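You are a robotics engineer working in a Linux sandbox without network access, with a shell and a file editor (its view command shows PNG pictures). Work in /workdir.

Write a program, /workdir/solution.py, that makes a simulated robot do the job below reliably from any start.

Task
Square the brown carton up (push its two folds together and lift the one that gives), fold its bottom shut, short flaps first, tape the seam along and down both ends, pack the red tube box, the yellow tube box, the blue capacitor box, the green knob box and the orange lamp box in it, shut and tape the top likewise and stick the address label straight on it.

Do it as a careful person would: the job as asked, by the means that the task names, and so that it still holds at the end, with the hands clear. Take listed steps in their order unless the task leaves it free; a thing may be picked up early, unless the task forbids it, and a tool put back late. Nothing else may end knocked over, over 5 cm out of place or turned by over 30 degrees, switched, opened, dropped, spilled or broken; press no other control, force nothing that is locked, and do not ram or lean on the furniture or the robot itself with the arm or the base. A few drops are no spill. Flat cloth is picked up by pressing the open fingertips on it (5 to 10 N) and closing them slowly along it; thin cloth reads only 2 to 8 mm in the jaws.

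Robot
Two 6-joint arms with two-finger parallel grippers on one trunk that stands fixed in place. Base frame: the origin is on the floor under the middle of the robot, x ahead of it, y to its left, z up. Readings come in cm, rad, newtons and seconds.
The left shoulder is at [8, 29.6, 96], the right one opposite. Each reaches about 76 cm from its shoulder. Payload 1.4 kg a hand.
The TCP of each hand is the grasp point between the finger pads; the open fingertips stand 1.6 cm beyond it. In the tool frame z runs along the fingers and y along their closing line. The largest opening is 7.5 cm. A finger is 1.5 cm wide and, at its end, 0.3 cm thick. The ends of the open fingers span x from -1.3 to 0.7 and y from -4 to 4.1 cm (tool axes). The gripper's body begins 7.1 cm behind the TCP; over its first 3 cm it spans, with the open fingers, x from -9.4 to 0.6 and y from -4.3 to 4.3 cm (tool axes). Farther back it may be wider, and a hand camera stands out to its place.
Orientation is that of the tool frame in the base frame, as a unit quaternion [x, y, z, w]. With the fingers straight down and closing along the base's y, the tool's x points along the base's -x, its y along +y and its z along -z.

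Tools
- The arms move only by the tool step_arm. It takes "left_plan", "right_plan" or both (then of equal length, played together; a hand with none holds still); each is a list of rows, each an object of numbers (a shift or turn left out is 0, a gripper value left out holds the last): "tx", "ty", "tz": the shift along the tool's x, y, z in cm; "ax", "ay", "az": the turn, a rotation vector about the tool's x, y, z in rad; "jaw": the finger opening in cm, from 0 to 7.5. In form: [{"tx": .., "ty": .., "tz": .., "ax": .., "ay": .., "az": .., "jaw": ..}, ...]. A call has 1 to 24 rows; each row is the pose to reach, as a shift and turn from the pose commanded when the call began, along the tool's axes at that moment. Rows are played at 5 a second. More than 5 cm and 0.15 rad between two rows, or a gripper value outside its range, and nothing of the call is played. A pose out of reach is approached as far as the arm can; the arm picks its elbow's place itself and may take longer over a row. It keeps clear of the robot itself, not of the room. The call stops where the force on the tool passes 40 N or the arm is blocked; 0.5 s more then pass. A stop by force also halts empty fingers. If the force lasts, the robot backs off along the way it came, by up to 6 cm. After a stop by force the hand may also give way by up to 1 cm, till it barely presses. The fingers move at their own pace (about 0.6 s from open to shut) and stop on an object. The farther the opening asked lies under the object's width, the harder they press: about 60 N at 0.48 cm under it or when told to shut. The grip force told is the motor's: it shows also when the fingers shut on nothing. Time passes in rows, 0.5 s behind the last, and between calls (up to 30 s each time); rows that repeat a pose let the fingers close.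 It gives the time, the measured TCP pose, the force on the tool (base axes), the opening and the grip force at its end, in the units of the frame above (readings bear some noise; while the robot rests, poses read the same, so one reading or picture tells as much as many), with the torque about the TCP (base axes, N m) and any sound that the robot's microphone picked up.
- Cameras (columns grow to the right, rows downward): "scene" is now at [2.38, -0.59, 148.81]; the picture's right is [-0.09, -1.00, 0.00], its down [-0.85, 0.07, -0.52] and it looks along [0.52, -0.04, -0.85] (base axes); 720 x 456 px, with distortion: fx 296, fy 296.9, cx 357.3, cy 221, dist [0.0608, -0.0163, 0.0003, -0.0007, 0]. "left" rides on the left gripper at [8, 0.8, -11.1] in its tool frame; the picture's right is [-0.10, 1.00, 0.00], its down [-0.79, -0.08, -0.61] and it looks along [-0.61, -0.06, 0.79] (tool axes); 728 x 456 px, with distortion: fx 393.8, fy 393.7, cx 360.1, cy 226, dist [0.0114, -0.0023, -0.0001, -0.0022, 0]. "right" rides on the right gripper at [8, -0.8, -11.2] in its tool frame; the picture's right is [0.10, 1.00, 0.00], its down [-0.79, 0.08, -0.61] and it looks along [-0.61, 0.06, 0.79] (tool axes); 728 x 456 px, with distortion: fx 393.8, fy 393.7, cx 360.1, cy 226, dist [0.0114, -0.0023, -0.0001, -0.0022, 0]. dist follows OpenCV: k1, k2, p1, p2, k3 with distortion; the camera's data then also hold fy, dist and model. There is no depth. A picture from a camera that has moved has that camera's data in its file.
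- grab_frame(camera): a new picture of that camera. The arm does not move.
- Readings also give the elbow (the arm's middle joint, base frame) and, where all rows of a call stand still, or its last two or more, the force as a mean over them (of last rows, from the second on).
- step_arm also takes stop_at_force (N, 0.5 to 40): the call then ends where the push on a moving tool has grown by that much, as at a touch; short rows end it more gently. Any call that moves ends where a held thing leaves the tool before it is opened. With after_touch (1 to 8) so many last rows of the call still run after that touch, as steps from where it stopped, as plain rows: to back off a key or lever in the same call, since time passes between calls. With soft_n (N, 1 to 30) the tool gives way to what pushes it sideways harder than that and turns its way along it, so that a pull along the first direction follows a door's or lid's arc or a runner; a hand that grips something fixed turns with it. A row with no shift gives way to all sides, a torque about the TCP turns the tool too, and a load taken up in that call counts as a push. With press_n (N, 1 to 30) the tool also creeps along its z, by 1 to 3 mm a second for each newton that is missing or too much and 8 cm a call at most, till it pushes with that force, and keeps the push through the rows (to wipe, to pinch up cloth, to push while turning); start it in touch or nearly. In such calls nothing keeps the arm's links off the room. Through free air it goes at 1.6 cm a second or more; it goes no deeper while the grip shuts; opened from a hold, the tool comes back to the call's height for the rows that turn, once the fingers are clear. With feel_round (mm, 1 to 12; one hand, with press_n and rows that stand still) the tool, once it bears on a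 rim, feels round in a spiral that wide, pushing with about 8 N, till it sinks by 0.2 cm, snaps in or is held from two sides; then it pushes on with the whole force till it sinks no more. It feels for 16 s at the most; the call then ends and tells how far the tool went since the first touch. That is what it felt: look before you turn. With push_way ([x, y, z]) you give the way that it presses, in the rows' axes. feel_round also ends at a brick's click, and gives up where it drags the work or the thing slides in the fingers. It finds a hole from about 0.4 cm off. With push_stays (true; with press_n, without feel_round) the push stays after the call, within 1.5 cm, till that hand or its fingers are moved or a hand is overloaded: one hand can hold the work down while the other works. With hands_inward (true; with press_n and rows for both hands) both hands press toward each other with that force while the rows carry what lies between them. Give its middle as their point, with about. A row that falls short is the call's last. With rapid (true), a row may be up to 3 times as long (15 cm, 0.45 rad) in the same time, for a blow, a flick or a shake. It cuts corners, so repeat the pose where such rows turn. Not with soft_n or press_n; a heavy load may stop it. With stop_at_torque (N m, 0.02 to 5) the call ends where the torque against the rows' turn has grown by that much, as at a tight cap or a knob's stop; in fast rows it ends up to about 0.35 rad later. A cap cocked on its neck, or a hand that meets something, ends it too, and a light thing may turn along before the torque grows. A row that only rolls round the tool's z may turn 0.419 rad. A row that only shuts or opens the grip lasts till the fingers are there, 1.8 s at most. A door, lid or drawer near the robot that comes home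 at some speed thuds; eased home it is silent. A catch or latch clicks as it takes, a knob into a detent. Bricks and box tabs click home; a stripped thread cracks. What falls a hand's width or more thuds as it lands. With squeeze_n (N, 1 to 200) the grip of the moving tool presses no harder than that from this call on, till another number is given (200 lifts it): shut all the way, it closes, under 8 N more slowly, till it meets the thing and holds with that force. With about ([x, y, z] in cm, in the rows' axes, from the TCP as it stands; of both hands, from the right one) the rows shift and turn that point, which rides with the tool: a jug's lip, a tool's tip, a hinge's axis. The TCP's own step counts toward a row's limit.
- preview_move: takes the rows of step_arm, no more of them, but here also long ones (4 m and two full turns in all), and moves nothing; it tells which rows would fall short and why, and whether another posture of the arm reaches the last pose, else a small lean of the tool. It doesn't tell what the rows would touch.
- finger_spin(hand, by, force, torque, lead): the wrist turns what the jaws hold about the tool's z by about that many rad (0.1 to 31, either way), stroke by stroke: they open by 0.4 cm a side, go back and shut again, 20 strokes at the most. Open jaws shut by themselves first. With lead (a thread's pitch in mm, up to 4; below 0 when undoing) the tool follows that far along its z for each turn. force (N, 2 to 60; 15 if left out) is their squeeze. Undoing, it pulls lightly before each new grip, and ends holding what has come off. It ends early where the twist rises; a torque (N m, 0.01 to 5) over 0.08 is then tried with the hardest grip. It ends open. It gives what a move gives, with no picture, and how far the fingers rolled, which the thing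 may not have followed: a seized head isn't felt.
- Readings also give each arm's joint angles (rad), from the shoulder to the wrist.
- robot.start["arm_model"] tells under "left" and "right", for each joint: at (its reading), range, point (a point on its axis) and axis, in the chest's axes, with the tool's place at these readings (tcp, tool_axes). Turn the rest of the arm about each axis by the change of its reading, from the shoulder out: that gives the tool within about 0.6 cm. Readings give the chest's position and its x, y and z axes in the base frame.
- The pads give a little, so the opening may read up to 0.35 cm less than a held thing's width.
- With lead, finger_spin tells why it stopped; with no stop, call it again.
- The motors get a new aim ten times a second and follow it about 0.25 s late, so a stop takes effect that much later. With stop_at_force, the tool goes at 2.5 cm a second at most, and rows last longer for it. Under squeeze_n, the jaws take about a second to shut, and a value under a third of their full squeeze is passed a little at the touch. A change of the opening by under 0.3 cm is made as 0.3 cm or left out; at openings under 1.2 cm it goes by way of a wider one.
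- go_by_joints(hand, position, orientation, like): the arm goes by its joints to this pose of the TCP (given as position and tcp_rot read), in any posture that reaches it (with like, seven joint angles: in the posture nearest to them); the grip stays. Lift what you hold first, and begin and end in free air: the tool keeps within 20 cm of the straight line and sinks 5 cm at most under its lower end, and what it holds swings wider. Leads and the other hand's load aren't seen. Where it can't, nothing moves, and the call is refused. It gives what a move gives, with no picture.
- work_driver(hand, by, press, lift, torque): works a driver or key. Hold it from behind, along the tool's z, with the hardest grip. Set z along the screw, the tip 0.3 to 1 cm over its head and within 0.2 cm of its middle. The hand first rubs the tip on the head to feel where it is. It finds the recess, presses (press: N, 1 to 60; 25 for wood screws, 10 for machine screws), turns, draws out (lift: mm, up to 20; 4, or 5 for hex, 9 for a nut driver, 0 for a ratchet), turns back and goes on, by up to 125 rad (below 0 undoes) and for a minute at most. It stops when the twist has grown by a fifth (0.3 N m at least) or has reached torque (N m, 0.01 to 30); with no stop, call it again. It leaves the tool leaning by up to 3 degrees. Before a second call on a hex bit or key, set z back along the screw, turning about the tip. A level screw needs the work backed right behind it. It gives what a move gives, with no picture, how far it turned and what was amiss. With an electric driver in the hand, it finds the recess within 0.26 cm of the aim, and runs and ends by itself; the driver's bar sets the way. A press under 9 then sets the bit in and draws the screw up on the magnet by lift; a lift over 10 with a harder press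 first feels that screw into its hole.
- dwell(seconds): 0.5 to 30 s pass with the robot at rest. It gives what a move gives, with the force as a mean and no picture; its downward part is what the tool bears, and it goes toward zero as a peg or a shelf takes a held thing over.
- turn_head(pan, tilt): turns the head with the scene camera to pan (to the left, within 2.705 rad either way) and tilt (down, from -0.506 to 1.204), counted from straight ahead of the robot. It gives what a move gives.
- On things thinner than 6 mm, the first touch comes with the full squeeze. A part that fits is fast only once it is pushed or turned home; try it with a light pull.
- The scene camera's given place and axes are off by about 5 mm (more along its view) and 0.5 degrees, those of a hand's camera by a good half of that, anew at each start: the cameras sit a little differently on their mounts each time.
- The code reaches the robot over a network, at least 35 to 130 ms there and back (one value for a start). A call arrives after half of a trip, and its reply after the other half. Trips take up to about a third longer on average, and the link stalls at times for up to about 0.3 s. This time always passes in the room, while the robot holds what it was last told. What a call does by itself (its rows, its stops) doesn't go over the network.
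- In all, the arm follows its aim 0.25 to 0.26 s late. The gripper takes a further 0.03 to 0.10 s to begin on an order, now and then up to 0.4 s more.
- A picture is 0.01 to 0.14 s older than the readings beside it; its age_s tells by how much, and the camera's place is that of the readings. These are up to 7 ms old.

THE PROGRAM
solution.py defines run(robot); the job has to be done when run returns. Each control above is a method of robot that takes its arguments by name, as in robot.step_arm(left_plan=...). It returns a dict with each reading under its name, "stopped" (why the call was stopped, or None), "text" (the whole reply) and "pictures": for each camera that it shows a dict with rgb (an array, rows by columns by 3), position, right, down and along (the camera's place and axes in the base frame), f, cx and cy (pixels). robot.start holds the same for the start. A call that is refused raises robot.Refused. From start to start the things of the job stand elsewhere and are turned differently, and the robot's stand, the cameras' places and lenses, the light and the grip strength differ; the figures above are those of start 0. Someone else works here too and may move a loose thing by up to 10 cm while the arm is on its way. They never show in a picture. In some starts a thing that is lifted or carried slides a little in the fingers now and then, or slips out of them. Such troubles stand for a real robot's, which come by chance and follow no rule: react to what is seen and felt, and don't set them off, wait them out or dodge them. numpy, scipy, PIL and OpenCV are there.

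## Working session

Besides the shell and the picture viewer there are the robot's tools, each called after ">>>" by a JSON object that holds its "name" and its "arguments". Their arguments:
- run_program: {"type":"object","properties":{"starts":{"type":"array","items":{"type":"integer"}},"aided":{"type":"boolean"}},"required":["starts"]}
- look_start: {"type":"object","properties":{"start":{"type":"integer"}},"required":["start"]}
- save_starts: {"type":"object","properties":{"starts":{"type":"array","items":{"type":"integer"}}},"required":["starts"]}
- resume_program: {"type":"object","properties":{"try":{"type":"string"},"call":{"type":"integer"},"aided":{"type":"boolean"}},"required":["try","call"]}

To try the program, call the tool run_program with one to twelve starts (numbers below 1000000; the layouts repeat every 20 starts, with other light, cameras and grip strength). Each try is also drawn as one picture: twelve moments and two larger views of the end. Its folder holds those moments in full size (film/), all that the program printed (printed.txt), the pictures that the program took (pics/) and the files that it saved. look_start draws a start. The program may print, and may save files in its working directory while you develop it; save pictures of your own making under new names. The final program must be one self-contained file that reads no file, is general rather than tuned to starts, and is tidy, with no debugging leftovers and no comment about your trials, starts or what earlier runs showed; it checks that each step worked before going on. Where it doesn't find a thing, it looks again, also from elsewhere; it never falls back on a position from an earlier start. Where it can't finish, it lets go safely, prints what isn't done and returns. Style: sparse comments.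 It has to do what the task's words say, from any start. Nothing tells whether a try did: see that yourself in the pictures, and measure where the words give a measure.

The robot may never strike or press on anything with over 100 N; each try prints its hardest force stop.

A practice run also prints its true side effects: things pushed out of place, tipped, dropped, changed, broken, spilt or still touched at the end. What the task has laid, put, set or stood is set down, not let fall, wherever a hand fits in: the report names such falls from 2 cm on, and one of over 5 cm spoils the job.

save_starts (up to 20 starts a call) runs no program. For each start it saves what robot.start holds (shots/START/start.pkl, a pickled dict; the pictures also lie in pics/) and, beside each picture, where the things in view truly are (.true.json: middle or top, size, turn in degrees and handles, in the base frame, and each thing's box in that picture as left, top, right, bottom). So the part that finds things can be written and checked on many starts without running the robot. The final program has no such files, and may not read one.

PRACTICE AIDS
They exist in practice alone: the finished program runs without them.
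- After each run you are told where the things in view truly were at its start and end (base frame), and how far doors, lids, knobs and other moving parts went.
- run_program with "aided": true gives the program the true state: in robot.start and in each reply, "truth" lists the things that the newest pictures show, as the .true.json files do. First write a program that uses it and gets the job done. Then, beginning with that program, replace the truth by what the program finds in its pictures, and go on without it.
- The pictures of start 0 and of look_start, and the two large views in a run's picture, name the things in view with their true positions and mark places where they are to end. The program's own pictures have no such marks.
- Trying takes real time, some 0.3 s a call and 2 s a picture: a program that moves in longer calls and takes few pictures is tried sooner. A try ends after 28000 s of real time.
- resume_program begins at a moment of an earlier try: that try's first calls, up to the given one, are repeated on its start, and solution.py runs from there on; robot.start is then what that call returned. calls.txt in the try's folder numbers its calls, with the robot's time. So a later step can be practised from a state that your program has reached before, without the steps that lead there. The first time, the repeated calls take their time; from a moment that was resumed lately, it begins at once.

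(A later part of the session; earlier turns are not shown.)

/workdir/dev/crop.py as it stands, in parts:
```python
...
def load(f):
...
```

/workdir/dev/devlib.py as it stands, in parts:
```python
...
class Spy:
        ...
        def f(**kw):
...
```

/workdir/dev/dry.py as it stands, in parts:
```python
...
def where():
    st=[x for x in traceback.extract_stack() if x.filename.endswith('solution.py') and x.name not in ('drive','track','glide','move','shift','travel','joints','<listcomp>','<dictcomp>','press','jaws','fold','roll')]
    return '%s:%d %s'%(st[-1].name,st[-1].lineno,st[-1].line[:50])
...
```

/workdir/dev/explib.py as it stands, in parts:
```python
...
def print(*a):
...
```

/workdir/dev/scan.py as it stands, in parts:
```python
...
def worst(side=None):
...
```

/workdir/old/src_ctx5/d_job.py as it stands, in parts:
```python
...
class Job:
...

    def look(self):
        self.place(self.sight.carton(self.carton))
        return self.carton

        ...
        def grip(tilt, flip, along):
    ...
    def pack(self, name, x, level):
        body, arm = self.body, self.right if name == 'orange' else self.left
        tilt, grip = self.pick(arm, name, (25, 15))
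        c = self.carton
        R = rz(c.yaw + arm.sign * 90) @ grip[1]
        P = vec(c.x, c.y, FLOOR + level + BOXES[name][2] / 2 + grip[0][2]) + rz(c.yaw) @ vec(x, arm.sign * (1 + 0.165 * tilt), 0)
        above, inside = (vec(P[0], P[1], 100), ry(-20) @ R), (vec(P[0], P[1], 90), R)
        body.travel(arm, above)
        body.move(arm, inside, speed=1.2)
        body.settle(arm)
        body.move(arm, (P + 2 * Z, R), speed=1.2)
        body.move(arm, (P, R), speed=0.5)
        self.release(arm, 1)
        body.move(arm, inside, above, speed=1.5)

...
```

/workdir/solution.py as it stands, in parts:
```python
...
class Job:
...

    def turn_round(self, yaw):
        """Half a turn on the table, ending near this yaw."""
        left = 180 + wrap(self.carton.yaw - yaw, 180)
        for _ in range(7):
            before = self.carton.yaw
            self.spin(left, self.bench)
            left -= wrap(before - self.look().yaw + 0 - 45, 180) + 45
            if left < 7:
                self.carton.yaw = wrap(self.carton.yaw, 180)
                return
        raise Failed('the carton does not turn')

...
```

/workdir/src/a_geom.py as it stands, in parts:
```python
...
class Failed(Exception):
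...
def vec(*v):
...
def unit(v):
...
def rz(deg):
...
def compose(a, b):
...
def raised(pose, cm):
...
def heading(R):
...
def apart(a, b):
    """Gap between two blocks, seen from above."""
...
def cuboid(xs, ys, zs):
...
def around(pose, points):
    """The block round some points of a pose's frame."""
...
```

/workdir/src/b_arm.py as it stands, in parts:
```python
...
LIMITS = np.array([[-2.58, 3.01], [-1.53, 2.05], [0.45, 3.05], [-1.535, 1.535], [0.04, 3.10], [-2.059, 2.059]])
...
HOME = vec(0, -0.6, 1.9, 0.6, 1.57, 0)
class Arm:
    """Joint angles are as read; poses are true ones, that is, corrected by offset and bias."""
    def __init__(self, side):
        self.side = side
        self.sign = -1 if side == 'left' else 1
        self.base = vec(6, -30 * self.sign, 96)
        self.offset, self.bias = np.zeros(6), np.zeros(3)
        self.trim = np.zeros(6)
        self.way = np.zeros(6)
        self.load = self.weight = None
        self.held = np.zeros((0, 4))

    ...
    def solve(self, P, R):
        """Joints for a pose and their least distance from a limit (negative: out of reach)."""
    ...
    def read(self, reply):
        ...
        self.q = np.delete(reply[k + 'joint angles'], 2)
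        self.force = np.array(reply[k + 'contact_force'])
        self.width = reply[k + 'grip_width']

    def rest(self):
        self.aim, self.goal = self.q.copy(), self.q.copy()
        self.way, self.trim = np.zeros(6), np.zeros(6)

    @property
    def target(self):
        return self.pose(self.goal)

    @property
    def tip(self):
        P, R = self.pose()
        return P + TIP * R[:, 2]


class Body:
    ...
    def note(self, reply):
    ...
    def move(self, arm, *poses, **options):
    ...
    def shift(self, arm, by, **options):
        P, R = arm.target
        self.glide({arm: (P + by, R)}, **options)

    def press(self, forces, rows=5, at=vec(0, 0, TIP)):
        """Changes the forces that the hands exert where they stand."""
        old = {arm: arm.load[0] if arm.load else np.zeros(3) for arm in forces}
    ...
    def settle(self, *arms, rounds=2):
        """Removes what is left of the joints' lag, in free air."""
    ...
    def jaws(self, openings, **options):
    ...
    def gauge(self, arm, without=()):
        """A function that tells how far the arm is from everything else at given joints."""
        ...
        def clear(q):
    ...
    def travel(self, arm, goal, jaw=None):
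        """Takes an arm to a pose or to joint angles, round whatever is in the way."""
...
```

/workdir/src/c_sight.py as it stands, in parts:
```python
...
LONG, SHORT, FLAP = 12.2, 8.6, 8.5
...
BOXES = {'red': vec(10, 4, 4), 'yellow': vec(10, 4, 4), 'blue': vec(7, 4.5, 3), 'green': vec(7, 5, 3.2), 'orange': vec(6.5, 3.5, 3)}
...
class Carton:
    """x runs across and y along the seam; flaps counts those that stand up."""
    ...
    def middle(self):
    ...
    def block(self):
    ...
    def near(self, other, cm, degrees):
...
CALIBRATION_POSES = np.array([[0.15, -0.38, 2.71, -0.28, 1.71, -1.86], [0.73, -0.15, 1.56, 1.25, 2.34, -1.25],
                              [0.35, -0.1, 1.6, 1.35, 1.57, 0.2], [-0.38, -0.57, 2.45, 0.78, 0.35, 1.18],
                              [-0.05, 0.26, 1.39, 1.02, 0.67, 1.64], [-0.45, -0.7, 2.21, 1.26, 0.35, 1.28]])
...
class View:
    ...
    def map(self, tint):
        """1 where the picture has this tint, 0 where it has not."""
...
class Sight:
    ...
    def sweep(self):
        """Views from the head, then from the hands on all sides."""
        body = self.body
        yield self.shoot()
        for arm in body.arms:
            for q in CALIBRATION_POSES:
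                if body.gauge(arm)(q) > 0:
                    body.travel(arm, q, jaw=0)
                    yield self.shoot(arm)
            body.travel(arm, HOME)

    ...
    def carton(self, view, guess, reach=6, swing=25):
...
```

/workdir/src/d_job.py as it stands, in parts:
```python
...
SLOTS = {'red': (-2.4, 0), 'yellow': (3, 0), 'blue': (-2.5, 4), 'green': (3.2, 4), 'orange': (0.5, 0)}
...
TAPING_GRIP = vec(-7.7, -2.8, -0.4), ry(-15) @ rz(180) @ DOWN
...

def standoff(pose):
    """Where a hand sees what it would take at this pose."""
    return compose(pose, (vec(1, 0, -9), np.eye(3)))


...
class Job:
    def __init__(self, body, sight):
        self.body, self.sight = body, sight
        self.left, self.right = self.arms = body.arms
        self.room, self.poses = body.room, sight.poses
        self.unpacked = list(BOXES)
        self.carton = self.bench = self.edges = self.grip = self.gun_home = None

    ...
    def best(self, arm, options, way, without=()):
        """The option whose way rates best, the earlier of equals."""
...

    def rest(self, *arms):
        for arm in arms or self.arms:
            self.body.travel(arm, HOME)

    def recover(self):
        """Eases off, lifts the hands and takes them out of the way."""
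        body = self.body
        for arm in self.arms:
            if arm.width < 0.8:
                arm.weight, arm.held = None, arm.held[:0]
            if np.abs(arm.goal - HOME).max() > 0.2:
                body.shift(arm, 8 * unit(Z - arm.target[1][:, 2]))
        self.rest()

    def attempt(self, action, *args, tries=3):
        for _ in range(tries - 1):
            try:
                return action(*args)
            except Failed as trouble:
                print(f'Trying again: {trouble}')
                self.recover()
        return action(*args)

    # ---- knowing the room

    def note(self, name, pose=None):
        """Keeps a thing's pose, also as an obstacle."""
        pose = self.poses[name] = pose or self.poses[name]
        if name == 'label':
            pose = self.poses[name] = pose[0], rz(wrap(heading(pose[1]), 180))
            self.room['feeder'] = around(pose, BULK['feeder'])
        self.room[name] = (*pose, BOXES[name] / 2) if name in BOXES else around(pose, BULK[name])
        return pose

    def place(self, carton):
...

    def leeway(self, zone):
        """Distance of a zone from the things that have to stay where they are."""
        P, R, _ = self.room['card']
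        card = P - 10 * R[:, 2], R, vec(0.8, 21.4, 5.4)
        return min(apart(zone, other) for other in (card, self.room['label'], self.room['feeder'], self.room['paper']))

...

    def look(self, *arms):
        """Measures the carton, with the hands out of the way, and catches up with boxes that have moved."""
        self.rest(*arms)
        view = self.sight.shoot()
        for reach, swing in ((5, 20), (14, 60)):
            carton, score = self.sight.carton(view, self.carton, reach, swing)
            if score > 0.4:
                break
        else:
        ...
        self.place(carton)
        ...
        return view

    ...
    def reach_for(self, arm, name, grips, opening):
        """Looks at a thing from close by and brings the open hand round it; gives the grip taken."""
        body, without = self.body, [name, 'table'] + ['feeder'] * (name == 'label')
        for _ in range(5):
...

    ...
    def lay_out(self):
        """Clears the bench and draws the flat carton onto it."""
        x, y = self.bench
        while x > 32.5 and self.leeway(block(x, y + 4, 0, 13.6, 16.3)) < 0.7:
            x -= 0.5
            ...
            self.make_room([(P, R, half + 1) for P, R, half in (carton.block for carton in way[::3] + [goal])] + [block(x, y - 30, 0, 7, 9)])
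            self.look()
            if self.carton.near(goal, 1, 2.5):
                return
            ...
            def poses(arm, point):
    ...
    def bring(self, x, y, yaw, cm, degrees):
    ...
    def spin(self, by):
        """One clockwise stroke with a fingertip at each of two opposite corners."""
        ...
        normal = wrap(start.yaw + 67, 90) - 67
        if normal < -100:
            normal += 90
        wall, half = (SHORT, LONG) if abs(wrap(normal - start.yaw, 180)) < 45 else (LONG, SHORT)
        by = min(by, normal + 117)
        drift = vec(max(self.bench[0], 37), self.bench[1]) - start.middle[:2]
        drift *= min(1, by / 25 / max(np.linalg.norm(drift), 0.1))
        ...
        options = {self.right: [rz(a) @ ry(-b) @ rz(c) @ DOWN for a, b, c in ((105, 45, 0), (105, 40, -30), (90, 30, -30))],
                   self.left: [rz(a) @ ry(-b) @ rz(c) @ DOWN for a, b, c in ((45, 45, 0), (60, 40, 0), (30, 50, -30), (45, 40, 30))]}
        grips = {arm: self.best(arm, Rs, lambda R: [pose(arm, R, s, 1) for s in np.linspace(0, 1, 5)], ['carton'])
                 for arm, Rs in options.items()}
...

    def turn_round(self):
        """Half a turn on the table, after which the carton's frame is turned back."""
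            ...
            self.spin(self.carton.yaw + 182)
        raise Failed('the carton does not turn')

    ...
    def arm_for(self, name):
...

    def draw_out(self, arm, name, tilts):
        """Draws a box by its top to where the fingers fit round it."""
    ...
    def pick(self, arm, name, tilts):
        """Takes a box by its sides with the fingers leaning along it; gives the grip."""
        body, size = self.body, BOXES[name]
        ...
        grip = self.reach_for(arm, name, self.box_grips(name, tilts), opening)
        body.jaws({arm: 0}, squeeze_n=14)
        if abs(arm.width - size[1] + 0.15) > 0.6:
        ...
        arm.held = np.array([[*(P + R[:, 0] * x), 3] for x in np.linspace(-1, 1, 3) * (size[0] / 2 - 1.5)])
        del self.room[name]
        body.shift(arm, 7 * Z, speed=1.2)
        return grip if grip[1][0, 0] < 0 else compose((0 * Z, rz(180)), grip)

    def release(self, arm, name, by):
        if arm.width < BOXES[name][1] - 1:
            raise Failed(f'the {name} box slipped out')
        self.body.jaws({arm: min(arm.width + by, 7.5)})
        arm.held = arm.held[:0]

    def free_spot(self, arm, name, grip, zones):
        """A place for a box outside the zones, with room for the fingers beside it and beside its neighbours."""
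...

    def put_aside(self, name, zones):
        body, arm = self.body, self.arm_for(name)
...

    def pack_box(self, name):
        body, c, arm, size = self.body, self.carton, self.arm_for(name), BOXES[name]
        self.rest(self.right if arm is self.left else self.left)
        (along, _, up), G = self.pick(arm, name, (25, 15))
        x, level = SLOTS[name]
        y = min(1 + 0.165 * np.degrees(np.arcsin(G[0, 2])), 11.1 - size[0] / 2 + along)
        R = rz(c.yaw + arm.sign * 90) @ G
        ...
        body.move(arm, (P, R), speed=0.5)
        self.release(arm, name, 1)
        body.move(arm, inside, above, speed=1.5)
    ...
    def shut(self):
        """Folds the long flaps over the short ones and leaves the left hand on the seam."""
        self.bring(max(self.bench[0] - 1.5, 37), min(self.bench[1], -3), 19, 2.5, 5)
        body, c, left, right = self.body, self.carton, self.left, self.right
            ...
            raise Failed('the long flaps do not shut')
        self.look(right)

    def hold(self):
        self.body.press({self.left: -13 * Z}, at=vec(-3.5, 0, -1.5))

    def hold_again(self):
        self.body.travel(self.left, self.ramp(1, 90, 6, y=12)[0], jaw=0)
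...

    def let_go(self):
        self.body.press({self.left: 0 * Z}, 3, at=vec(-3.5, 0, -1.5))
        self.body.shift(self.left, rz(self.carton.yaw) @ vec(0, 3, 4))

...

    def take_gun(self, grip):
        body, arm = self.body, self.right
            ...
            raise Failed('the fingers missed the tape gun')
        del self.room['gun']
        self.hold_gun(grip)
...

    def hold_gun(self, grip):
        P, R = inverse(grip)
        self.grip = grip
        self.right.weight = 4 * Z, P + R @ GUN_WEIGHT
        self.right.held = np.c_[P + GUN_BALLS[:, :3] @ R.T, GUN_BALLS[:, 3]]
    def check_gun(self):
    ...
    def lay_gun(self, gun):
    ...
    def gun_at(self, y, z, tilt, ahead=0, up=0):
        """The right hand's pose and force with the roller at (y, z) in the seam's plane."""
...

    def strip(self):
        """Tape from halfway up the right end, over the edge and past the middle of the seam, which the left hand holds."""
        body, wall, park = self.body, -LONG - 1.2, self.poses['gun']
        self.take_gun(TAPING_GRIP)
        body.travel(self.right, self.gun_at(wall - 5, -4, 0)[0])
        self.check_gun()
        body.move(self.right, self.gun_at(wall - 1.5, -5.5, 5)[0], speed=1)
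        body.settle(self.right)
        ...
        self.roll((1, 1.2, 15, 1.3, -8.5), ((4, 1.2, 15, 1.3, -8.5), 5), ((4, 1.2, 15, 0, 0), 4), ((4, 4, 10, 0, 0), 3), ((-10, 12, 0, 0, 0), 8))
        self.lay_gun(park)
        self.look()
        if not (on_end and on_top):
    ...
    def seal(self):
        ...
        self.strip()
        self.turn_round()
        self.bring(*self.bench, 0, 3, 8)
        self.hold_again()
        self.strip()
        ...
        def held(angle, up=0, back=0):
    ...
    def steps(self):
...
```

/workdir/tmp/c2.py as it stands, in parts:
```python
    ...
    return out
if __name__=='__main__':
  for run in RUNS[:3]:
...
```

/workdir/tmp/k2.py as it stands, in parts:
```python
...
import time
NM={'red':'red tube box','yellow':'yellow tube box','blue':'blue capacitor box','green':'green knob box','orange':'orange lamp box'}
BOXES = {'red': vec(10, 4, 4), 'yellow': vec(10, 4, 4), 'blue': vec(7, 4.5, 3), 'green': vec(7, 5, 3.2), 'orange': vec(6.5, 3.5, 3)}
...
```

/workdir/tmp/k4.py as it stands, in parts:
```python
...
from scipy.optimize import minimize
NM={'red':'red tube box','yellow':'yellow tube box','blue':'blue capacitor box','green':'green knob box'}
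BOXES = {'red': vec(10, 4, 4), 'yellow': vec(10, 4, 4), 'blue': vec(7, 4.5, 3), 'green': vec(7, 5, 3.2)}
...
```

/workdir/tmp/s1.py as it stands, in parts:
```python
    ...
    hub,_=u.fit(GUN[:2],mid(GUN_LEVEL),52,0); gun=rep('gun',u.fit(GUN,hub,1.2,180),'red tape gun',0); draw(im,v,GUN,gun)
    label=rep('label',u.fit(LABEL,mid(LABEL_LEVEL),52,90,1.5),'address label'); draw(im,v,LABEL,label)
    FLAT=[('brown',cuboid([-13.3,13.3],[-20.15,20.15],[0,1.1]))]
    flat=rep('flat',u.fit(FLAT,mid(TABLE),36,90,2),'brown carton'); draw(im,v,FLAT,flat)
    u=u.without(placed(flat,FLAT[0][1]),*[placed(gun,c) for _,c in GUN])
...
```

```bash
cd /workdir; python3 - <<'E'
s=open('src/b_arm.py').read()
s=s.replace("        self.load = self.weight = None\n","        self.load = self.weight = self.cargo = None\n        self.busy = False\n")
open('src/b_arm.py','w').write(s)
s=open('src/c_sight.py').read()
s=s.replace('''        for arm in body.arms:
            for q in CALIBRATION_POSES:''','''        for arm in (arm for arm in body.arms if not arm.busy):
            for q in CALIBRATION_POSES:''')
open('src/c_sight.py','w').write(s)
s=open('src/d_job.py').read()
a=s.index('    def rest(self'); b=s.index('    def attempt')
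s=s[:a]+'''    def rest(self, *arms):
        for arm in arms or self.arms:
            if not arm.busy:
                self.body.travel(arm, HOME)

    def recover(self):
        """Lifts the hands, sets down what they carry and takes them out of the way; a hand on the seam stays."""
        for arm in self.arms:
            if arm.width < 0.8:
                self.drop_cargo(arm)
            if arm.busy:
                self.hold()
            elif np.abs(arm.goal - HOME).max() > 0.2:
                self.body.shift(arm, 8 * unit(2 * Z - arm.target[1][:, 2]))
        for arm in self.arms:
            if arm.cargo:
                self.lay_gun(self.poses['gun']) if arm.cargo[0] == 'gun' else self.set_down(arm, self.zones())
        self.rest()

    def give_up(self):
        self.left.busy = False
        for _ in range(2):
            try:
                return self.recover()
            except (Failed, self.body.robot.Refused) as trouble:
                print(f'Cannot clear the hands: {trouble}')

    def drop_cargo(self, arm):
        arm.cargo, arm.weight, arm.held = None, None, arm.held[:0]

'''+s[b:]
s=s.replace("self.carton = self.bench = self.edges = self.grip = self.gun_home = None","self.carton = self.bench = self.edges = self.gun_home = None")
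s=s.replace('''        del self.room[name]
        body.shift(arm, 7 * Z, speed=1.2)
        return grip if grip[1][0, 0] < 0 else compose((0 * Z, rz(180)), grip)

    def release(self, arm, name, by):
        if arm.width < BOXES[name][1] - 1:
            raise Failed(f'the {name} box slipped out')
        self.body.jaws({arm: min(arm.width + by, 7.5)})
        arm.held = arm.held[:0]
''','''        arm.cargo = name, compose((0 * Z, rz(0 if grip[1][0, 0] < 0 else 180)), grip)
        del self.room[name]
        body.shift(arm, 7 * Z, speed=1.2)

    def release(self, arm, by):
        if arm.width < 0.8:
            raise Failed(f'the {arm.cargo[0]} box slipped out')
        self.body.jaws({arm: min(arm.width + by, 7.5)})
        self.drop_cargo(arm)
''')
s=s.replace("leaning along it; gives the grip.","leaning along it.")
a=s.index('    def put_aside'); b=s.index('    def pack_box')
s=s[:a]+'''    def set_down(self, arm, zones):
        body, (name, grip) = self.body, arm.cargo
        pose = self.free_spot(arm, name, grip, zones)
        body.travel(arm, raised(compose(pose, grip), 7))
        body.move(arm, raised(compose(pose, grip), 2), speed=1.2)
        body.settle(arm)
        body.move(arm, compose(pose, grip), speed=0.5)
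        self.release(arm, 2)
        body.shift(arm, 8 * Z)
        self.note(name, pose)

    def put_aside(self, name, zones):
        arm = self.arm_for(name)
        self.pick(arm, name, (25, 15, 0))
        self.set_down(arm, zones)

    def zones(self):
        """Where the carton and the hands that turn it will be."""
        x, y = self.bench
        return [block(x, y, 0, 17, 17), block(x + 2, y, 0, 9, 33.5)]

    def make_room(self, more=()):
        zones = self.zones() + list(more)
        for name in sorted(self.unpacked, key=lambda n: -abs(self.poses[n][0][1])):
            if min(apart(self.room[name], zone) for zone in zones) < 0:
                self.attempt(self.put_aside, name, [(P, R, half + 0.7) for P, R, half in zones])
        self.rest()

'''+s[b:]
s=s.replace('''        (along, _, up), G = self.pick(arm, name, (25, 15))
        x, level = SLOTS[name]
''','''        self.pick(arm, name, (25, 15))
        ((along, _, up), G), (x, level) = arm.cargo[1], SLOTS[name]
''')
s=s.replace("self.release(arm, name, 1)","self.release(arm, 1)")
s=s.replace('''        self.body.press({self.left: -13 * Z}, at=vec(-3.5, 0, -1.5))
''','''        self.body.press({self.left: -13 * Z}, at=vec(-3.5, 0, -1.5))
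        self.left.busy = True
''')
s=s.replace('''    def let_go(self):
''','''    def let_go(self):
        self.left.busy = False
''')
s=s.replace("        self.grip = grip\n","        self.right.cargo = 'gun', grip\n")
s=s.replace("    def hold_gun(self, grip):","    @property\n    def grip(self):\n        return self.right.cargo[1]\n\n    def hold_gun(self, grip):")
s=s.replace("        arm.weight, arm.held = None, arm.held[:0]\n        body.move(arm, pose)","        self.drop_cargo(arm)\n        body.move(arm, pose)")
s=s.replace('''        x, y = self.bench
        others = [block(x, y, 0, 17.5, 17.5), block(x + 2, y, 0, 9.5, 33)] + [self.room[k] for k in ('card', *self.unpacked)]''','''        others = self.zones() + [self.room[k] for k in ('card', *self.unpacked)]''')
s=s.replace("        self.look(right)\n","        self.look()\n")
s=s.replace('''    def look(self, *arms):''','''    def look(self):''').replace("        self.rest(*arms)\n        view","        self.rest()\n        view")
s=s.replace('''    def strip(self):
        """Tape from halfway up the right end, over the edge and past the middle of the seam, which the left hand holds."""
        body, wall, park = self.body, -LONG - 1.2, self.poses['gun']
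        self.take_gun(TAPING_GRIP)
        body.travel(self.right, self.gun_at(wall - 5, -4, 0)[0])
        self.check_gun()
''','''    def bring_gun(self):
        self.take_gun(TAPING_GRIP)
        self.body.travel(self.right, self.gun_at(-LONG - 6.2, -4, 0)[0])
        self.check_gun()

    def strip(self):
        """Tape from halfway up the right end, over the edge and past the middle of the seam, which the left hand holds."""
        body, wall = self.body, -LONG - 1.2
        self.attempt(self.bring_gun)
''')
s=s.replace("        self.lay_gun(park)\n","        self.lay_gun(self.poses['gun'])\n")
s=s.replace("        self.rest(self.right if arm is self.left else self.left)\n","        self.rest(self.right if arm is self.left else self.left)\n")
open('src/d_job.py','w').write(s)
E
cat > dev/dry2.py <<'E'
"""offline dry run of the whole job on layouts: python3 dev/dry2.py 0 8 ..."""
import os,sys,traceback,pickle,time,glob
src=''.join(open(f).read() for f in sorted(glob.glob('/workdir/src/[a-e]_*.py')))
open('/workdir/tmp/all.py','w').write(src); exec(compile(src,'/workdir/tmp/all.py','exec'))
np.set_printoptions(precision=1,suppress=True,linewidth=170)
LAY=pickle.load(open('/workdir/tmp/lay0.pkl','rb'))
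FIX={8:((54,-23,3),(-20,-5)),15:((59,-24,1),(-15,-5)),12:(None,(-5,-5)),1:((64,-13,-3),(-10,-5))}
NM={'red':'red tube box','yellow':'yellow tube box','blue':'blue capacitor box','green':'green knob box','orange':'orange lamp box'}
def layout(s):
    card,sh,T=LAY[s]; c,h=FIX.get(s,(None,None))
    if c: card=vec(c[0],c[1],74),rz(c[2])
    if h: sh=vec(*h,0)
    P={'card':card,'table':(vec(63.2,-2.3,74)+sh,rz(0)),'gun':(vec(57,-41.6,76.9)+sh,rz(10)),'paper':(vec(74,38.8,74)+sh,rz(0))}
    for k,n in {**NM,'label':'address label','carton':'brown carton'}.items(): P[k]=np.array(T[n]['centre']),rz(T[n]['yaw']+90)
    return P
SKIP=('drive','track','glide','move','shift','travel','joints','<listcomp>','<dictcomp>','<genexpr>','<lambda>','press','jaws','fold','roll','attempt','rest')
def where():
    st=[x for x in traceback.extract_stack() if x.filename.endswith('all.py') and x.name not in SKIP]
    return '%s/%s:%d'%(st[-2].name if len(st)>1 else '',st[-1].name,st[-1].lineno)
class Mock:
    Refused=RuntimeError
    def __getattr__(s,k): return lambda **kw:s.start
def one(s,verbose):
    P=layout(s); worst={}; near={}; rows=[0]; ev=[]
    robot=Mock(); robot.start=pickle.load(open(f'/workdir/shots/{s}/start.pkl','rb')); body=Body(robot); body.note=lambda r:r
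    def drive(aims,jaws=None,**o):
        b=body; rows[0]+=max(map(len,aims.values())); b.heard+='rip'; f=where()
        for a,w in (jaws or {}).items():
            a.width=w
            if 'squeeze_n' in o: a.width=2.1 if 'take_gun' in f else BOXES[last[0]][1]-.1 if '/pick' in f else 0
        for a,qs in aims.items():
            if np.abs(qs[-1]-a.aim).max()<1e-9 and not jaws: continue
            room=b.room; o_=b.left if a is b.right else b.right
            loaded=a.load is not None and np.any(a.load[0]); off=qs[-1]-a.goal
            pts=[q-off*(k/len(qs) if loaded else 0) for k,q in enumerate(qs)][::2]+[a.goal] if not loaded else [a.goal]
            pts=TRUE.pop(a,pts)
            for name in [k for k in room if k not in('carton','far','low') and not (k==last[0] and f.split('/')[1][:5] in('reach','pick:','take_','strok','stick'))]+['arm']:
                b.room={name:room[name]} if name!='arm' else {'far':(np.ones(3)*999,np.eye(3),np.ones(3))}
                if name!='arm': o_.balls=lambda q:(np.full((1,3),999.),np.ones(1))
                c=b.gauge(a); o_.__dict__.pop('balls',None)
                d=c(a.goal) if name=='arm' and len(aims)>1 else min(map(c,pts))
                if d<(0.5 if name!='table' else -3 if len(a.held) else -0.6):
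                    k=(f,a.side[0],name); near[k]=min(d,near.get(k,9))
            b.room=room
        for a in aims: a.q=a.goal.copy(); a.aim=aims[a][-1]
    TRUE={}
    def track(frames,*a,**k):
        for arm in frames[0]: TRUE[arm]=[arm.solve(*fr[arm][0])[0] for fr in frames[::2]+frames[-1:]]
        Body.track(body,frames,*a,**k); TRUE.clear()
    body.drive=drive; body.track=track; body.wait=body.settle=lambda *a,**k:None
    for arm in body.arms:
        def joints(P,R,arm=arm):
            q,room=arm.solve(P,R)
            if room<0.04:
                k=(arm.side[0],where()); j=np.argmin(np.minimum(q-LIMITS[:,0],LIMITS[:,1]-q))+1
                if k not in worst or room<worst[k][0]: worst[k]=(room,j,P.round())
            return Arm.joints(arm,P,R)
        arm.joints=joints
    sight=Sight(body); last=[None]
    class V:
        def fit(s,shape,pose,*a): return pose,1
    def spot(name,views,reach=None): sight.poses.setdefault(name,P[name]); last[0]=name; return True
    sight.shoot=lambda arm=None:V(); sight.calibrate=lambda:[]; sight.spot=spot; sight.measure=lambda n,v,r:(sight.poses[n],1)
    sight.flat_carton=lambda v:Carton('flat',*P['carton'][0][:2],heading(P['carton'][1])); sight.carton=lambda v,g,*a:(g,1); sight.gun_grip=lambda a,g:(g,1)
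    job=Job(body,sight); t0=time.time()
    for n in ('put_aside','draw_out','lay_gun'):
        def w(*a,n=n):
            r=getattr(Job,n)(job,*a); k='gun' if n=='lay_gun' else a[0] if n=='put_aside' else a[1]; e='%s%s(%.0f,%.0f,%.0f)'%('DRAW ' if n=='draw_out' else '',k,*job.poses[k][0][:2],heading(job.poses[k][1]))
            if e not in ev: ev.append(e)
        setattr(job,n,w)
    job.attempt=lambda f,*a,**k:f(*a); err=''
    try:
        for what,step in job.steps():
            step()
            if what.startswith('square'): ev.append('sq %.1f'%job.carton.x)
    except Exception as e: err=' | '.join('%s:%d'%(x.name,x.lineno) for x in traceback.extract_tb(e.__traceback__)[1:])+' '+repr(e)
    print('==',s,'bench',np.array(job.bench),' '.join(ev),'rows',rows[0],'%.0fs'%(time.time()-t0),err and 'ERR '+err)
    lim=0.5 if verbose else 0
    o=['IK %s %s %.0f q%d'%(*k,np.degrees(v[0]),v[1]) for k,v in worst.items() if verbose or v[0]<-0.03]+['%s %s %s %.1f'%(k[0],k[1],k[2],v) for k,v in near.items() if v<lim]
    if o: print('    '+'; '.join(o))
    return job
if __name__=='__main__':
    for s in sys.argv[1:]:
        if s!='-v': one(int(s),'-v' in sys.argv)
E
python3 dev/dry2.py -v 10
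```

```text
== 10 bench [41.  0.] gun(50,-44,65) orange(35,-48,-90) yellow(41,43,0) red(55,43,0) sq 41.0 gun(57,-42,10) rows 6032 10s ERR stick_label:1514 | move:324 | glide:319 | track:49 | track:305 | joints:57 | joints:202 Failed('the left hand cannot reach [37.  4. 90.]')
    IK l stand_upright/tumble:1147 1 q4; IK l /stick_label:1510 -21 q6; IK l /stick_label:1512 -21 q6; IK l /stick_label:1514 -22 q6; /square_up:1019 r gun -1.2; /square_up:1020 r gun -1.2; /square_up:1022 r gun -1.1; /square_up:1024 r gun -0.6; /square_up:1025 r gun -0.6; /square_up:1027 r gun -0.2; stand_upright/tumble:1148 r gun -1.9; stand_upright/tumble:1150 r gun -1.4; pack_box/pick:1214 l label -1.6; turn_round/spin:1108 l platform -1.0; stick_label/reach_for:948 l feeder 0.2; /stick_label:1501 l feeder 0.5
```

```bash
cd /workdir; cat > dev/ed.py <<'E'
def sub(f,*pairs):
    f='/workdir/src/'+{'a':'a_geom','b':'b_arm','c':'c_sight','d':'d_job','e':'e_run'}[f]+'.py'; s=open(f).read()
    for p in pairs:
        if len(p)==3:
            a=s.index(p[0]); b=s.index(p[1],a); s=s[:a]+p[2]+s[b:]
        else:
            assert s.count(p[0])==1,(s.count(p[0]),p[0]); s=s.replace(*p)
    open(f,'w').write(s)
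E
python3 - <<'E'
exec(open('dev/ed.py').read())
sub('d',
("BULK = ","\n\ndef standoff","""BULK = {'gun': {'gun': cuboid([-18.8, 5], [-5, 5], [-2.9, 3.1]), 'roller': cuboid([4, 11.8], [-7.4, -2.5], [-2.9, 3.1])},
        'label': {'label': cuboid([-5.7, 5.7], [-3.8, 3.8], [-0.3, 0.3]), 'feeder': cuboid([-2.7, 12.6], [-5.3, 5.3], [-7.5, 1.5])},
        'paper': {'paper': cuboid([-6.2, 6.2], [-6.2, 6.2], [0, 30])},
        **{name: {name: cuboid(*zip(-size / 2, size / 2))} for name, size in BOXES.items()}}
"""),
("            self.room['feeder'] = around(pose, BULK['feeder'])\n        self.room[name] = (*pose, BOXES[name] / 2) if name in BOXES else around(pose, BULK[name])\n",
 "        self.room.update({part: around(pose, corners) for part, corners in BULK[name].items()})\n"),
("[name, 'table'] + ['feeder'] * (name == 'label')","['table', *BULK[name]]"),
("del self.room['gun']","del self.room['gun'], self.room['roller']"),
("        if normal < -100:\n            normal += 90\n",""),
("""((45, 45, 0), (60, 40, 0), (30, 50, -30), (45, 40, 30))]}""","""((45, 45, 0), (60, 40, 0), (30, 50, -30), (45, 40, 30), (45, 30, 0), (45, 20, 0))]}"""),
("[pose(arm, R, s, 1) for s in np.linspace(0, 1, 5)]","[pose(arm, R, s, 2.5 * (s in (0, 1))) for s in np.linspace(0, 1, 7)]"),
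("    def turn_round(self):","        raise Failed('the carton does not turn')",'''    def turn_round(self, yaw):
        """Half a turn on the table; the carton's frame is then turned back, to about this yaw."""
        for _ in range(6):
            if self.carton.yaw + 180 < yaw + 12:
                return self.place(replace(self.carton, yaw=self.carton.yaw + 180))
            self.spin(self.carton.yaw + 183 - yaw)
'''),
("        self.turn_round()\n        self.bring(*self.bench, 0, 3, 8)\n","""        aim = (*self.bench, 0) if self.carton.stance == 'inverted' else self.aslant
        self.turn_round(aim[2])
        self.bring(*aim, 3, 6)
"""),
("self.bring(max(self.bench[0] - 1.5, 37), min(self.bench[1], -3), 19, 2.5, 5)","self.bring(*self.aslant, 2.5, 5)"),
("        drift = vec(max(self.bench[0], 37), self.bench[1]) - start.middle[:2]","        drift = vec(self.aslant[0] + 1, self.bench[1]) - start.middle[:2]"),
("    def leeway(self","""    @property
    def aslant(self):
        \"\"\"The carton's place and yaw at which the wrists can do the long flaps and the label.\"\"\"
        return max(self.bench[0] - 1.5, 37), min(self.bench[1], -3), 19

    def leeway(self"""),
("        body.shift(arm, 7 * Z, speed=1.2)\n","""        P, R = arm.target
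        ways = [[(P + aside * k + up * Z, R) for k, up in ((0.4, 1), (1, 2), (1, 4), (1, 7))]
                for aside in [0 * X] + [2.5 * rz(a) @ X for a in range(0, 360, 45)]]
        body.track([{arm: (pose, None)} for pose in self.best(arm, ways, lambda way: way[1:], ['table']) for _ in range(2)])
"""),
)
E
(python3 dev/dry2.py 0 1 2 3 4 5 6 7 8 9 > tmp/d1.txt 2>&1 &  python3 dev/dry2.py 10 11 12 13 14 15 16 17 18 19 > tmp/d2.txt 2>&1; wait); cat tmp/d1.txt tmp/d2.txt
```

```text
== 0 bench [41.  0.] gun(50,-44,65) yellow(41,43,0) orange(35,-48,-90) green(53,43,0) red(59,35,45) sq 41.0 DRAW blue(59,8,17) gun(57,-42,10) rows 6590 13s 
    /square_up:1025 r gun -1.2; /square_up:1026 r gun -1.2; /square_up:1028 r gun -1.1; /square_up:1030 r gun -0.6; /square_up:1031 r gun -0.5; /square_up:1033 r gun -0.1; draw_out/stroke:962 l blue -0.3; draw_out/stroke:963 l blue -0.3; draw_out/stroke:965 l blue -0.3; pack_box/pick:1209 l table -0.6; /stick_label:1537 r arm -3.2; /stick_label:1538 r arm -3.2; /stick_label:1534 r arm -0.7; /stick_label:1539 l arm -3.2; /stick_label:1540 l arm -3.2; /stick_label:1540 r arm -3.2; stick_label/look:915 l arm -0.2
== 1 bench [41.  0.] gun(48,-43,65) yellow(39,38,0) green(27,38,90) blue(51,38,0) red(29,26,90) sq 41.0 gun(47,-47,10) rows 6619 14s 
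    put_aside/pick:1209 l platform -0.0; /square_up:1025 r gun -1.2; /square_up:1026 r gun -1.2; /square_up:1028 r gun -1.1; /square_up:1030 r gun -0.6; /square_up:1031 r gun -0.6; /square_up:1033 r gun -0.2; pack_box/pick:1209 r platform -0.0; /stick_label:1537 r arm -3.2; /stick_label:1538 r arm -3.2; /stick_label:1534 r arm -0.7; /stick_label:1539 l arm -3.2; /stick_label:1540 l arm -3.2; /stick_label:1540 r arm -3.2; stick_label/look:915 l arm -0.2
== 2 bench [41.  0.] gun(52,-41,65) green(39,38,0) yellow(51,38,0) blue(59,28,0) red(59,20,0) sq 41.0 DRAW orange(39,-44,-70) gun(57,-47,10) rows 6590 12s 
    /square_up:1025 r gun -1.0; /square_up:1026 r gun -1.0; /square_up:1028 r gun -0.9; /square_up:1030 r gun -0.4; /square_up:1031 r gun -0.1; stand_upright/tumble:1151 r gun -0.8; draw_out/stroke:962 r orange -0.2; draw_out/stroke:963 r orange -0.2; draw_out/stroke:965 r orange -0.2; /stick_label:1537 r arm -3.2; /stick_label:1538 r arm -3.2; /stick_label:1534 r arm -0.7; /stick_label:1539 l arm -3.2; /stick_label:1540 l arm -3.2; /stick_label:1540 r arm -3.2; stick_label/look:915 l arm -0.2
== 3 bench [41.  0.] gun(52,-42,65) orange(37,-45,0) red(33,46,90) sq 41.0 gun(57,-37,10) rows 6327 11s 
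    /square_up:1025 r gun -0.9; /square_up:1026 r gun -0.9; /square_up:1028 r gun -0.7; /square_up:1030 r gun -0.3; stand_upright/tumble:1151 r gun -0.6; /stick_label:1537 r arm -3.2; /stick_label:1538 r arm -3.2; /stick_label:1534 r arm -0.7; /stick_label:1539 l arm -3.2; /stick_label:1540 l arm -3.2; /stick_label:1540 r arm -3.2; stick_label/look:915 l arm -0.2
== 4 bench [41.  0.] gun(50,-44,65) blue(27,43,90) yellow(29,31,90) sq 41.0 gun(47,-42,10) rows 6523 12s 
    /square_up:1025 r gun -1.2; /square_up:1026 r gun -1.2; /square_up:1028 r gun -1.1; /square_up:1030 r gun -0.6; /square_up:1031 r gun -0.5; /square_up:1033 r gun -0.1; /stick_label:1537 r arm -3.2; /stick_label:1538 r arm -3.2; /stick_label:1534 r arm -0.7; /stick_label:1539 l arm -3.2; /stick_label:1540 l arm -3.2; /stick_label:1540 r arm -3.2; stick_label/look:915 l arm -0.2
== 5 bench [41.  0.] gun(52,-41,65) orange(32,-57,0) yellow(40,38,0) green(28,34,90) red(54,38,0) sq 40.5 DRAW blue(56,7,9) gun(52,-47,10) rows 6668 13s 
    pick/reach_for:954 l label -1.2; /square_up:1025 r gun -0.7; /square_up:1026 r gun -0.7; /square_up:1028 r gun -0.6; /square_up:1030 r gun -0.2; stand_upright/tumble:1151 r gun -0.8; draw_out/stroke:962 l blue -0.3; draw_out/stroke:963 l blue -0.3; draw_out/stroke:965 l label -0.2; draw_out/stroke:965 l blue -0.3; pick/reach_for:951 l label -1.3; pick/reach_for:954 l feeder -0.9; pack_box/pick:1209 l label -0.7; pack_box/pick:1209 l feeder -0.8; pack_box/pick:1220 l label -1.3; pack_box/pick:1220 l feeder -1.3; pack/pack_box:1288 l feeder -0.1; /stick_label:1537 r arm -3.2; /stick_label:1538 r arm -3.2; /stick_label:1534 r arm -0.7; /stick_label:1539 l arm -3.2; /stick_label:1540 l arm -3.2; /stick_label:1540 r arm -3.2; stick_label/look:915 l arm -0.2
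== 6 bench [41.  0.] gun(52,-42,65) yellow(40,46,0) orange(36,-47,0) blue(28,48,90) red(52,46,90) sq 41.0 gun(52,-37,10) rows 6683 13s 
    /square_up:1025 r gun -0.9; /square_up:1026 r gun -0.9; /square_up:1028 r gun -0.7; /square_up:1030 r gun -0.3; stand_upright/tumble:1151 r gun -0.6; /stick_label:1537 r arm -3.2; /stick_label:1538 r arm -3.2; /stick_label:1534 r arm -0.7; /stick_label:1539 l arm -3.2; /stick_label:1540 l arm -3.2; /stick_label:1540 r arm -3.2; stick_label/look:915 l arm -0.2
== 7 bench [41. -1.] gun(50,-43,65) orange(32,-55,45) yellow(50,38,0) red(28,34,90) blue(28,22,-90) sq 41.0 gun(52,-47,10) rows 6456 14s 
    /square_up:1025 r gun -1.2; /square_up:1026 r gun -1.2; /square_up:1028 r gun -1.1; /square_up:1030 r gun -0.6; /square_up:1031 r gun -0.6; /square_up:1033 r gun -0.2; stand_upright/tumble:1151 r gun -1.0; /stick_label:1537 r arm -3.2; /stick_label:1538 r arm -3.2; /stick_label:1534 r arm -0.7; /stick_label:1539 l arm -3.2; /stick_label:1540 l arm -3.2; /stick_label:1540 r arm -3.2; stick_label/look:915 l arm -0.3
== 8 bench [36. -1.] gun(46,-53,55) green(39,38,0) yellow(25,36,90) rows 388 3s ERR <lambda>:1549 | <lambda>:71 | square_up:1014 | lay_out:993 | make_room:1276 | <lambda>:71 | w:68 | put_aside:1265 | set_down:1253 | free_spot:1248 Failed('no place to put the blue box aside')
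== 9 bench [41.  0.] gun(50,-44,65) orange(35,-48,-90) red(41,43,0) green(53,43,0) yellow(61,29,45) rows 491 4s ERR <lambda>:1549 | <lambda>:71 | square_up:1014 | lay_out:993 | make_room:1276 | <lambda>:71 | w:68 | put_aside:1265 | set_down:1253 | free_spot:1248 Failed('no place to put the blue box aside')
== 10 bench [41.  0.] gun(50,-44,65) orange(35,-48,-90) yellow(41,43,0) red(55,43,0) sq 41.0 gun(57,-42,10) rows 6448 11s 
    /square_up:1025 r gun -1.2; /square_up:1026 r gun -1.2; /square_up:1028 r gun -1.1; /square_up:1030 r gun -0.6; /square_up:1031 r gun -0.5; /square_up:1033 r gun -0.1; /stick_label:1537 r arm -3.2; /stick_label:1538 r arm -3.2; /stick_label:1534 r arm -0.7; /stick_label:1539 l arm -3.2; /stick_label:1540 l arm -3.2; /stick_label:1540 r arm -3.2; stick_label/look:915 l arm -0.2
== 11 bench [41.  0.] gun(54,-43,55) orange(37,-45,0) blue(45,48,90) red(55,46,90) sq 41.0 gun(57,-37,10) rows 6533 12s 
    /stick_label:1537 r arm -3.2; /stick_label:1538 r arm -3.2; /stick_label:1534 r arm -0.7; /stick_label:1539 l arm -3.2; /stick_label:1540 l arm -3.2; /stick_label:1540 r arm -3.2; stick_label/look:915 l arm -0.2
== 12 bench [41.  0.] gun(52,-41,65) orange(32,-57,0) green(36,38,0) yellow(48,38,0) blue(28,32,90) sq 41.0 gun(52,-47,10) rows 6698 13s 
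    /square_up:1025 r gun -1.0; /square_up:1026 r gun -1.0; /square_up:1028 r gun -0.9; /square_up:1030 r gun -0.4; /square_up:1031 r gun -0.1; stand_upright/tumble:1151 r gun -0.8; /stick_label:1537 r arm -3.2; /stick_label:1538 r arm -3.2; /stick_label:1534 r arm -0.7; /stick_label:1539 l arm -3.2; /stick_label:1540 l arm -3.2; /stick_label:1540 r arm -3.2; stick_label/look:915 l arm -0.2
== 13 bench [41.  0.] gun(52,-44,55) orange(37,-46,45) yellow(43,41,90) green(27,29,-90) rows 482 4s ERR <lambda>:1549 | <lambda>:71 | square_up:1014 | lay_out:993 | make_room:1276 | <lambda>:71 | w:68 | put_aside:1265 | set_down:1253 | free_spot:1248 Failed('no place to put the red box aside')
== 14 bench [41.  0.] gun(52,-41,65) orange(32,-57,0) green(40,38,0) yellow(52,38,0) red(28,36,90) DRAW blue(52,11,89) blue(28,24,90) sq 41.0 gun(52,-47,10) rows 6766 14s 
    draw_out/stroke:962 l blue -0.1; draw_out/stroke:963 l blue -0.1; draw_out/stroke:965 l blue -0.1; draw_out/stroke:966 l blue -0.0; /square_up:1025 r gun -1.0; /square_up:1026 r gun -1.0; /square_up:1028 r gun -0.9; /square_up:1030 r gun -0.4; /square_up:1031 r gun -0.1; stand_upright/tumble:1151 r gun -0.8; /stick_label:1537 r arm -3.2; /stick_label:1538 r arm -3.2; /stick_label:1534 r arm -0.7; /stick_label:1539 l arm -3.2; /stick_label:1540 l arm -3.2; /stick_label:1540 r arm -3.2; stick_label/look:915 l arm -0.2
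== 15 bench [37. -5.] gun(46,-47,65) orange(31,-53,45) green(39,38,0) red(27,38,0) DRAW blue(51,2,-113) rows 529 4s ERR <lambda>:1549 | <lambda>:71 | square_up:1014 | lay_out:993 | make_room:1276 | <lambda>:71 | w:68 | put_aside:1265 | set_down:1253 | free_spot:1248 Failed('no place to put the blue box aside')
    IK l pick/reach_for:940 -14 q3; draw_out/stroke:962 l blue -0.3; draw_out/stroke:963 l blue -0.3; draw_out/stroke:965 l blue -0.3; pick/reach_for:954 l label -0.4; pick/reach_for:954 l feeder -1.6; put_aside/pick:1209 l table -0.6; put_aside/pick:1209 l label -1.5; put_aside/pick:1209 l feeder -2.7; put_aside/pick:1220 l feeder -0.6
== 16 bench [41.  0.] gun(52,-42,65) blue(47,42,90) orange(37,-45,0) sq 41.0 DRAW red(32,29,-3) DRAW green(32,42,174) gun(47,-37,10) rows 6609 12s 
    pick/reach_for:951 l label -0.2; pick/reach_for:954 l label -0.2; /square_up:1025 r gun -0.9; /square_up:1026 r gun -0.9; /square_up:1028 r gun -0.7; /square_up:1030 r gun -0.3; stand_upright/tumble:1151 r gun -0.6; draw_out/stroke:962 l red -0.1; draw_out/stroke:963 l red -0.1; draw_out/stroke:965 l red -0.1; draw_out/stroke:962 l green -0.1; draw_out/stroke:963 l green -0.1; draw_out/stroke:965 l green -0.1; /stick_label:1537 r arm -3.2; /stick_label:1538 r arm -3.2; /stick_label:1534 r arm -0.7; /stick_label:1539 l arm -3.2; /stick_label:1540 l arm -3.2; /stick_label:1540 r arm -3.2; stick_label/look:915 l arm -0.2
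== 17 bench [41.  0.] gun(52,-41,65) orange(33,-55,-90) yellow(39,38,0) red(53,38,0) sq 41.0 DRAW blue(59,2,-144) DRAW green(54,28,60) gun(57,-47,10) rows 6562 12s 
    IK l draw_out/stroke:961 -19 q3; IK l draw_out/stroke:962 -16 q3; IK l draw_out/stroke:965 -12 q3; IK l pick/reach_for:940 -27 q3; IK l pick/reach_for:951 -29 q3; IK l pick/reach_for:954 -27 q3; /square_up:1025 r gun -1.0; /square_up:1026 r gun -1.0; /square_up:1028 r gun -0.9; /square_up:1030 r gun -0.4; /square_up:1031 r gun -0.1; stand_upright/tumble:1151 r gun -0.8; draw_out/stroke:962 l feeder -0.3; draw_out/stroke:962 l blue -0.4; draw_out/stroke:963 l label -0.4; draw_out/stroke:963 l feeder -0.1; draw_out/stroke:963 l blue -0.3; draw_out/stroke:965 l blue -0.3; draw_out/stroke:962 l green -0.1; draw_out/stroke:963 l green -0.1; draw_out/stroke:965 l green -0.1; /stick_label:1537 r arm -3.2; /stick_label:1538 r arm -3.2; /stick_label:1534 r arm -0.7; /stick_label:1539 l arm -3.2; /stick_label:1540 l arm -3.2; /stick_label:1540 r arm -3.2; stick_label/look:915 l arm -0.2
== 18 bench [41.  0.] gun(50,-44,65) orange(35,-48,-90) yellow(39,43,45) green(51,43,90) red(59,35,45) sq 41.0 DRAW blue(61,8,-88) gun(57,-42,10) rows 6679 12s 
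    IK l draw_out/stroke:961 -21 q3; IK l draw_out/stroke:962 -19 q3; IK l draw_out/stroke:965 -14 q3; IK l pick/reach_for:940 -28 q3; IK l pick/reach_for:951 -30 q3; IK l pick/reach_for:954 -28 q3; /square_up:1025 r gun -1.2; /square_up:1026 r gun -1.2; /square_up:1028 r gun -1.1; /square_up:1030 r gun -0.6; /square_up:1031 r gun -0.5; /square_up:1033 r gun -0.1; draw_out/stroke:962 l blue -0.4; draw_out/stroke:963 l blue -0.3; draw_out/stroke:965 l blue -0.3; /stick_label:1537 r arm -3.2; /stick_label:1538 r arm -3.2; /stick_label:1534 r arm -0.7; /stick_label:1539 l arm -3.2; /stick_label:1540 l arm -3.2; /stick_label:1540 r arm -3.2; stick_label/look:915 l arm -0.2
== 19 bench [41.  0.] gun(52,-42,65) orange(37,-45,0) yellow(39,46,0) red(53,48,0) sq 41.0 gun(57,-37,10) rows 6445 12s 
    /square_up:1025 r gun -0.9; /square_up:1026 r gun -0.9; /square_up:1028 r gun -0.7; /square_up:1030 r gun -0.3; stand_upright/tumble:1151 r gun -0.6; /stick_label:1537 r arm -3.2; /stick_label:1538 r arm -3.2; /stick_label:1534 r arm -0.7; /stick_label:1539 l arm -3.2; /stick_label:1540 l arm -3.2; /stick_label:1540 r arm -3.2; stick_label/look:915 l arm -0.2
```

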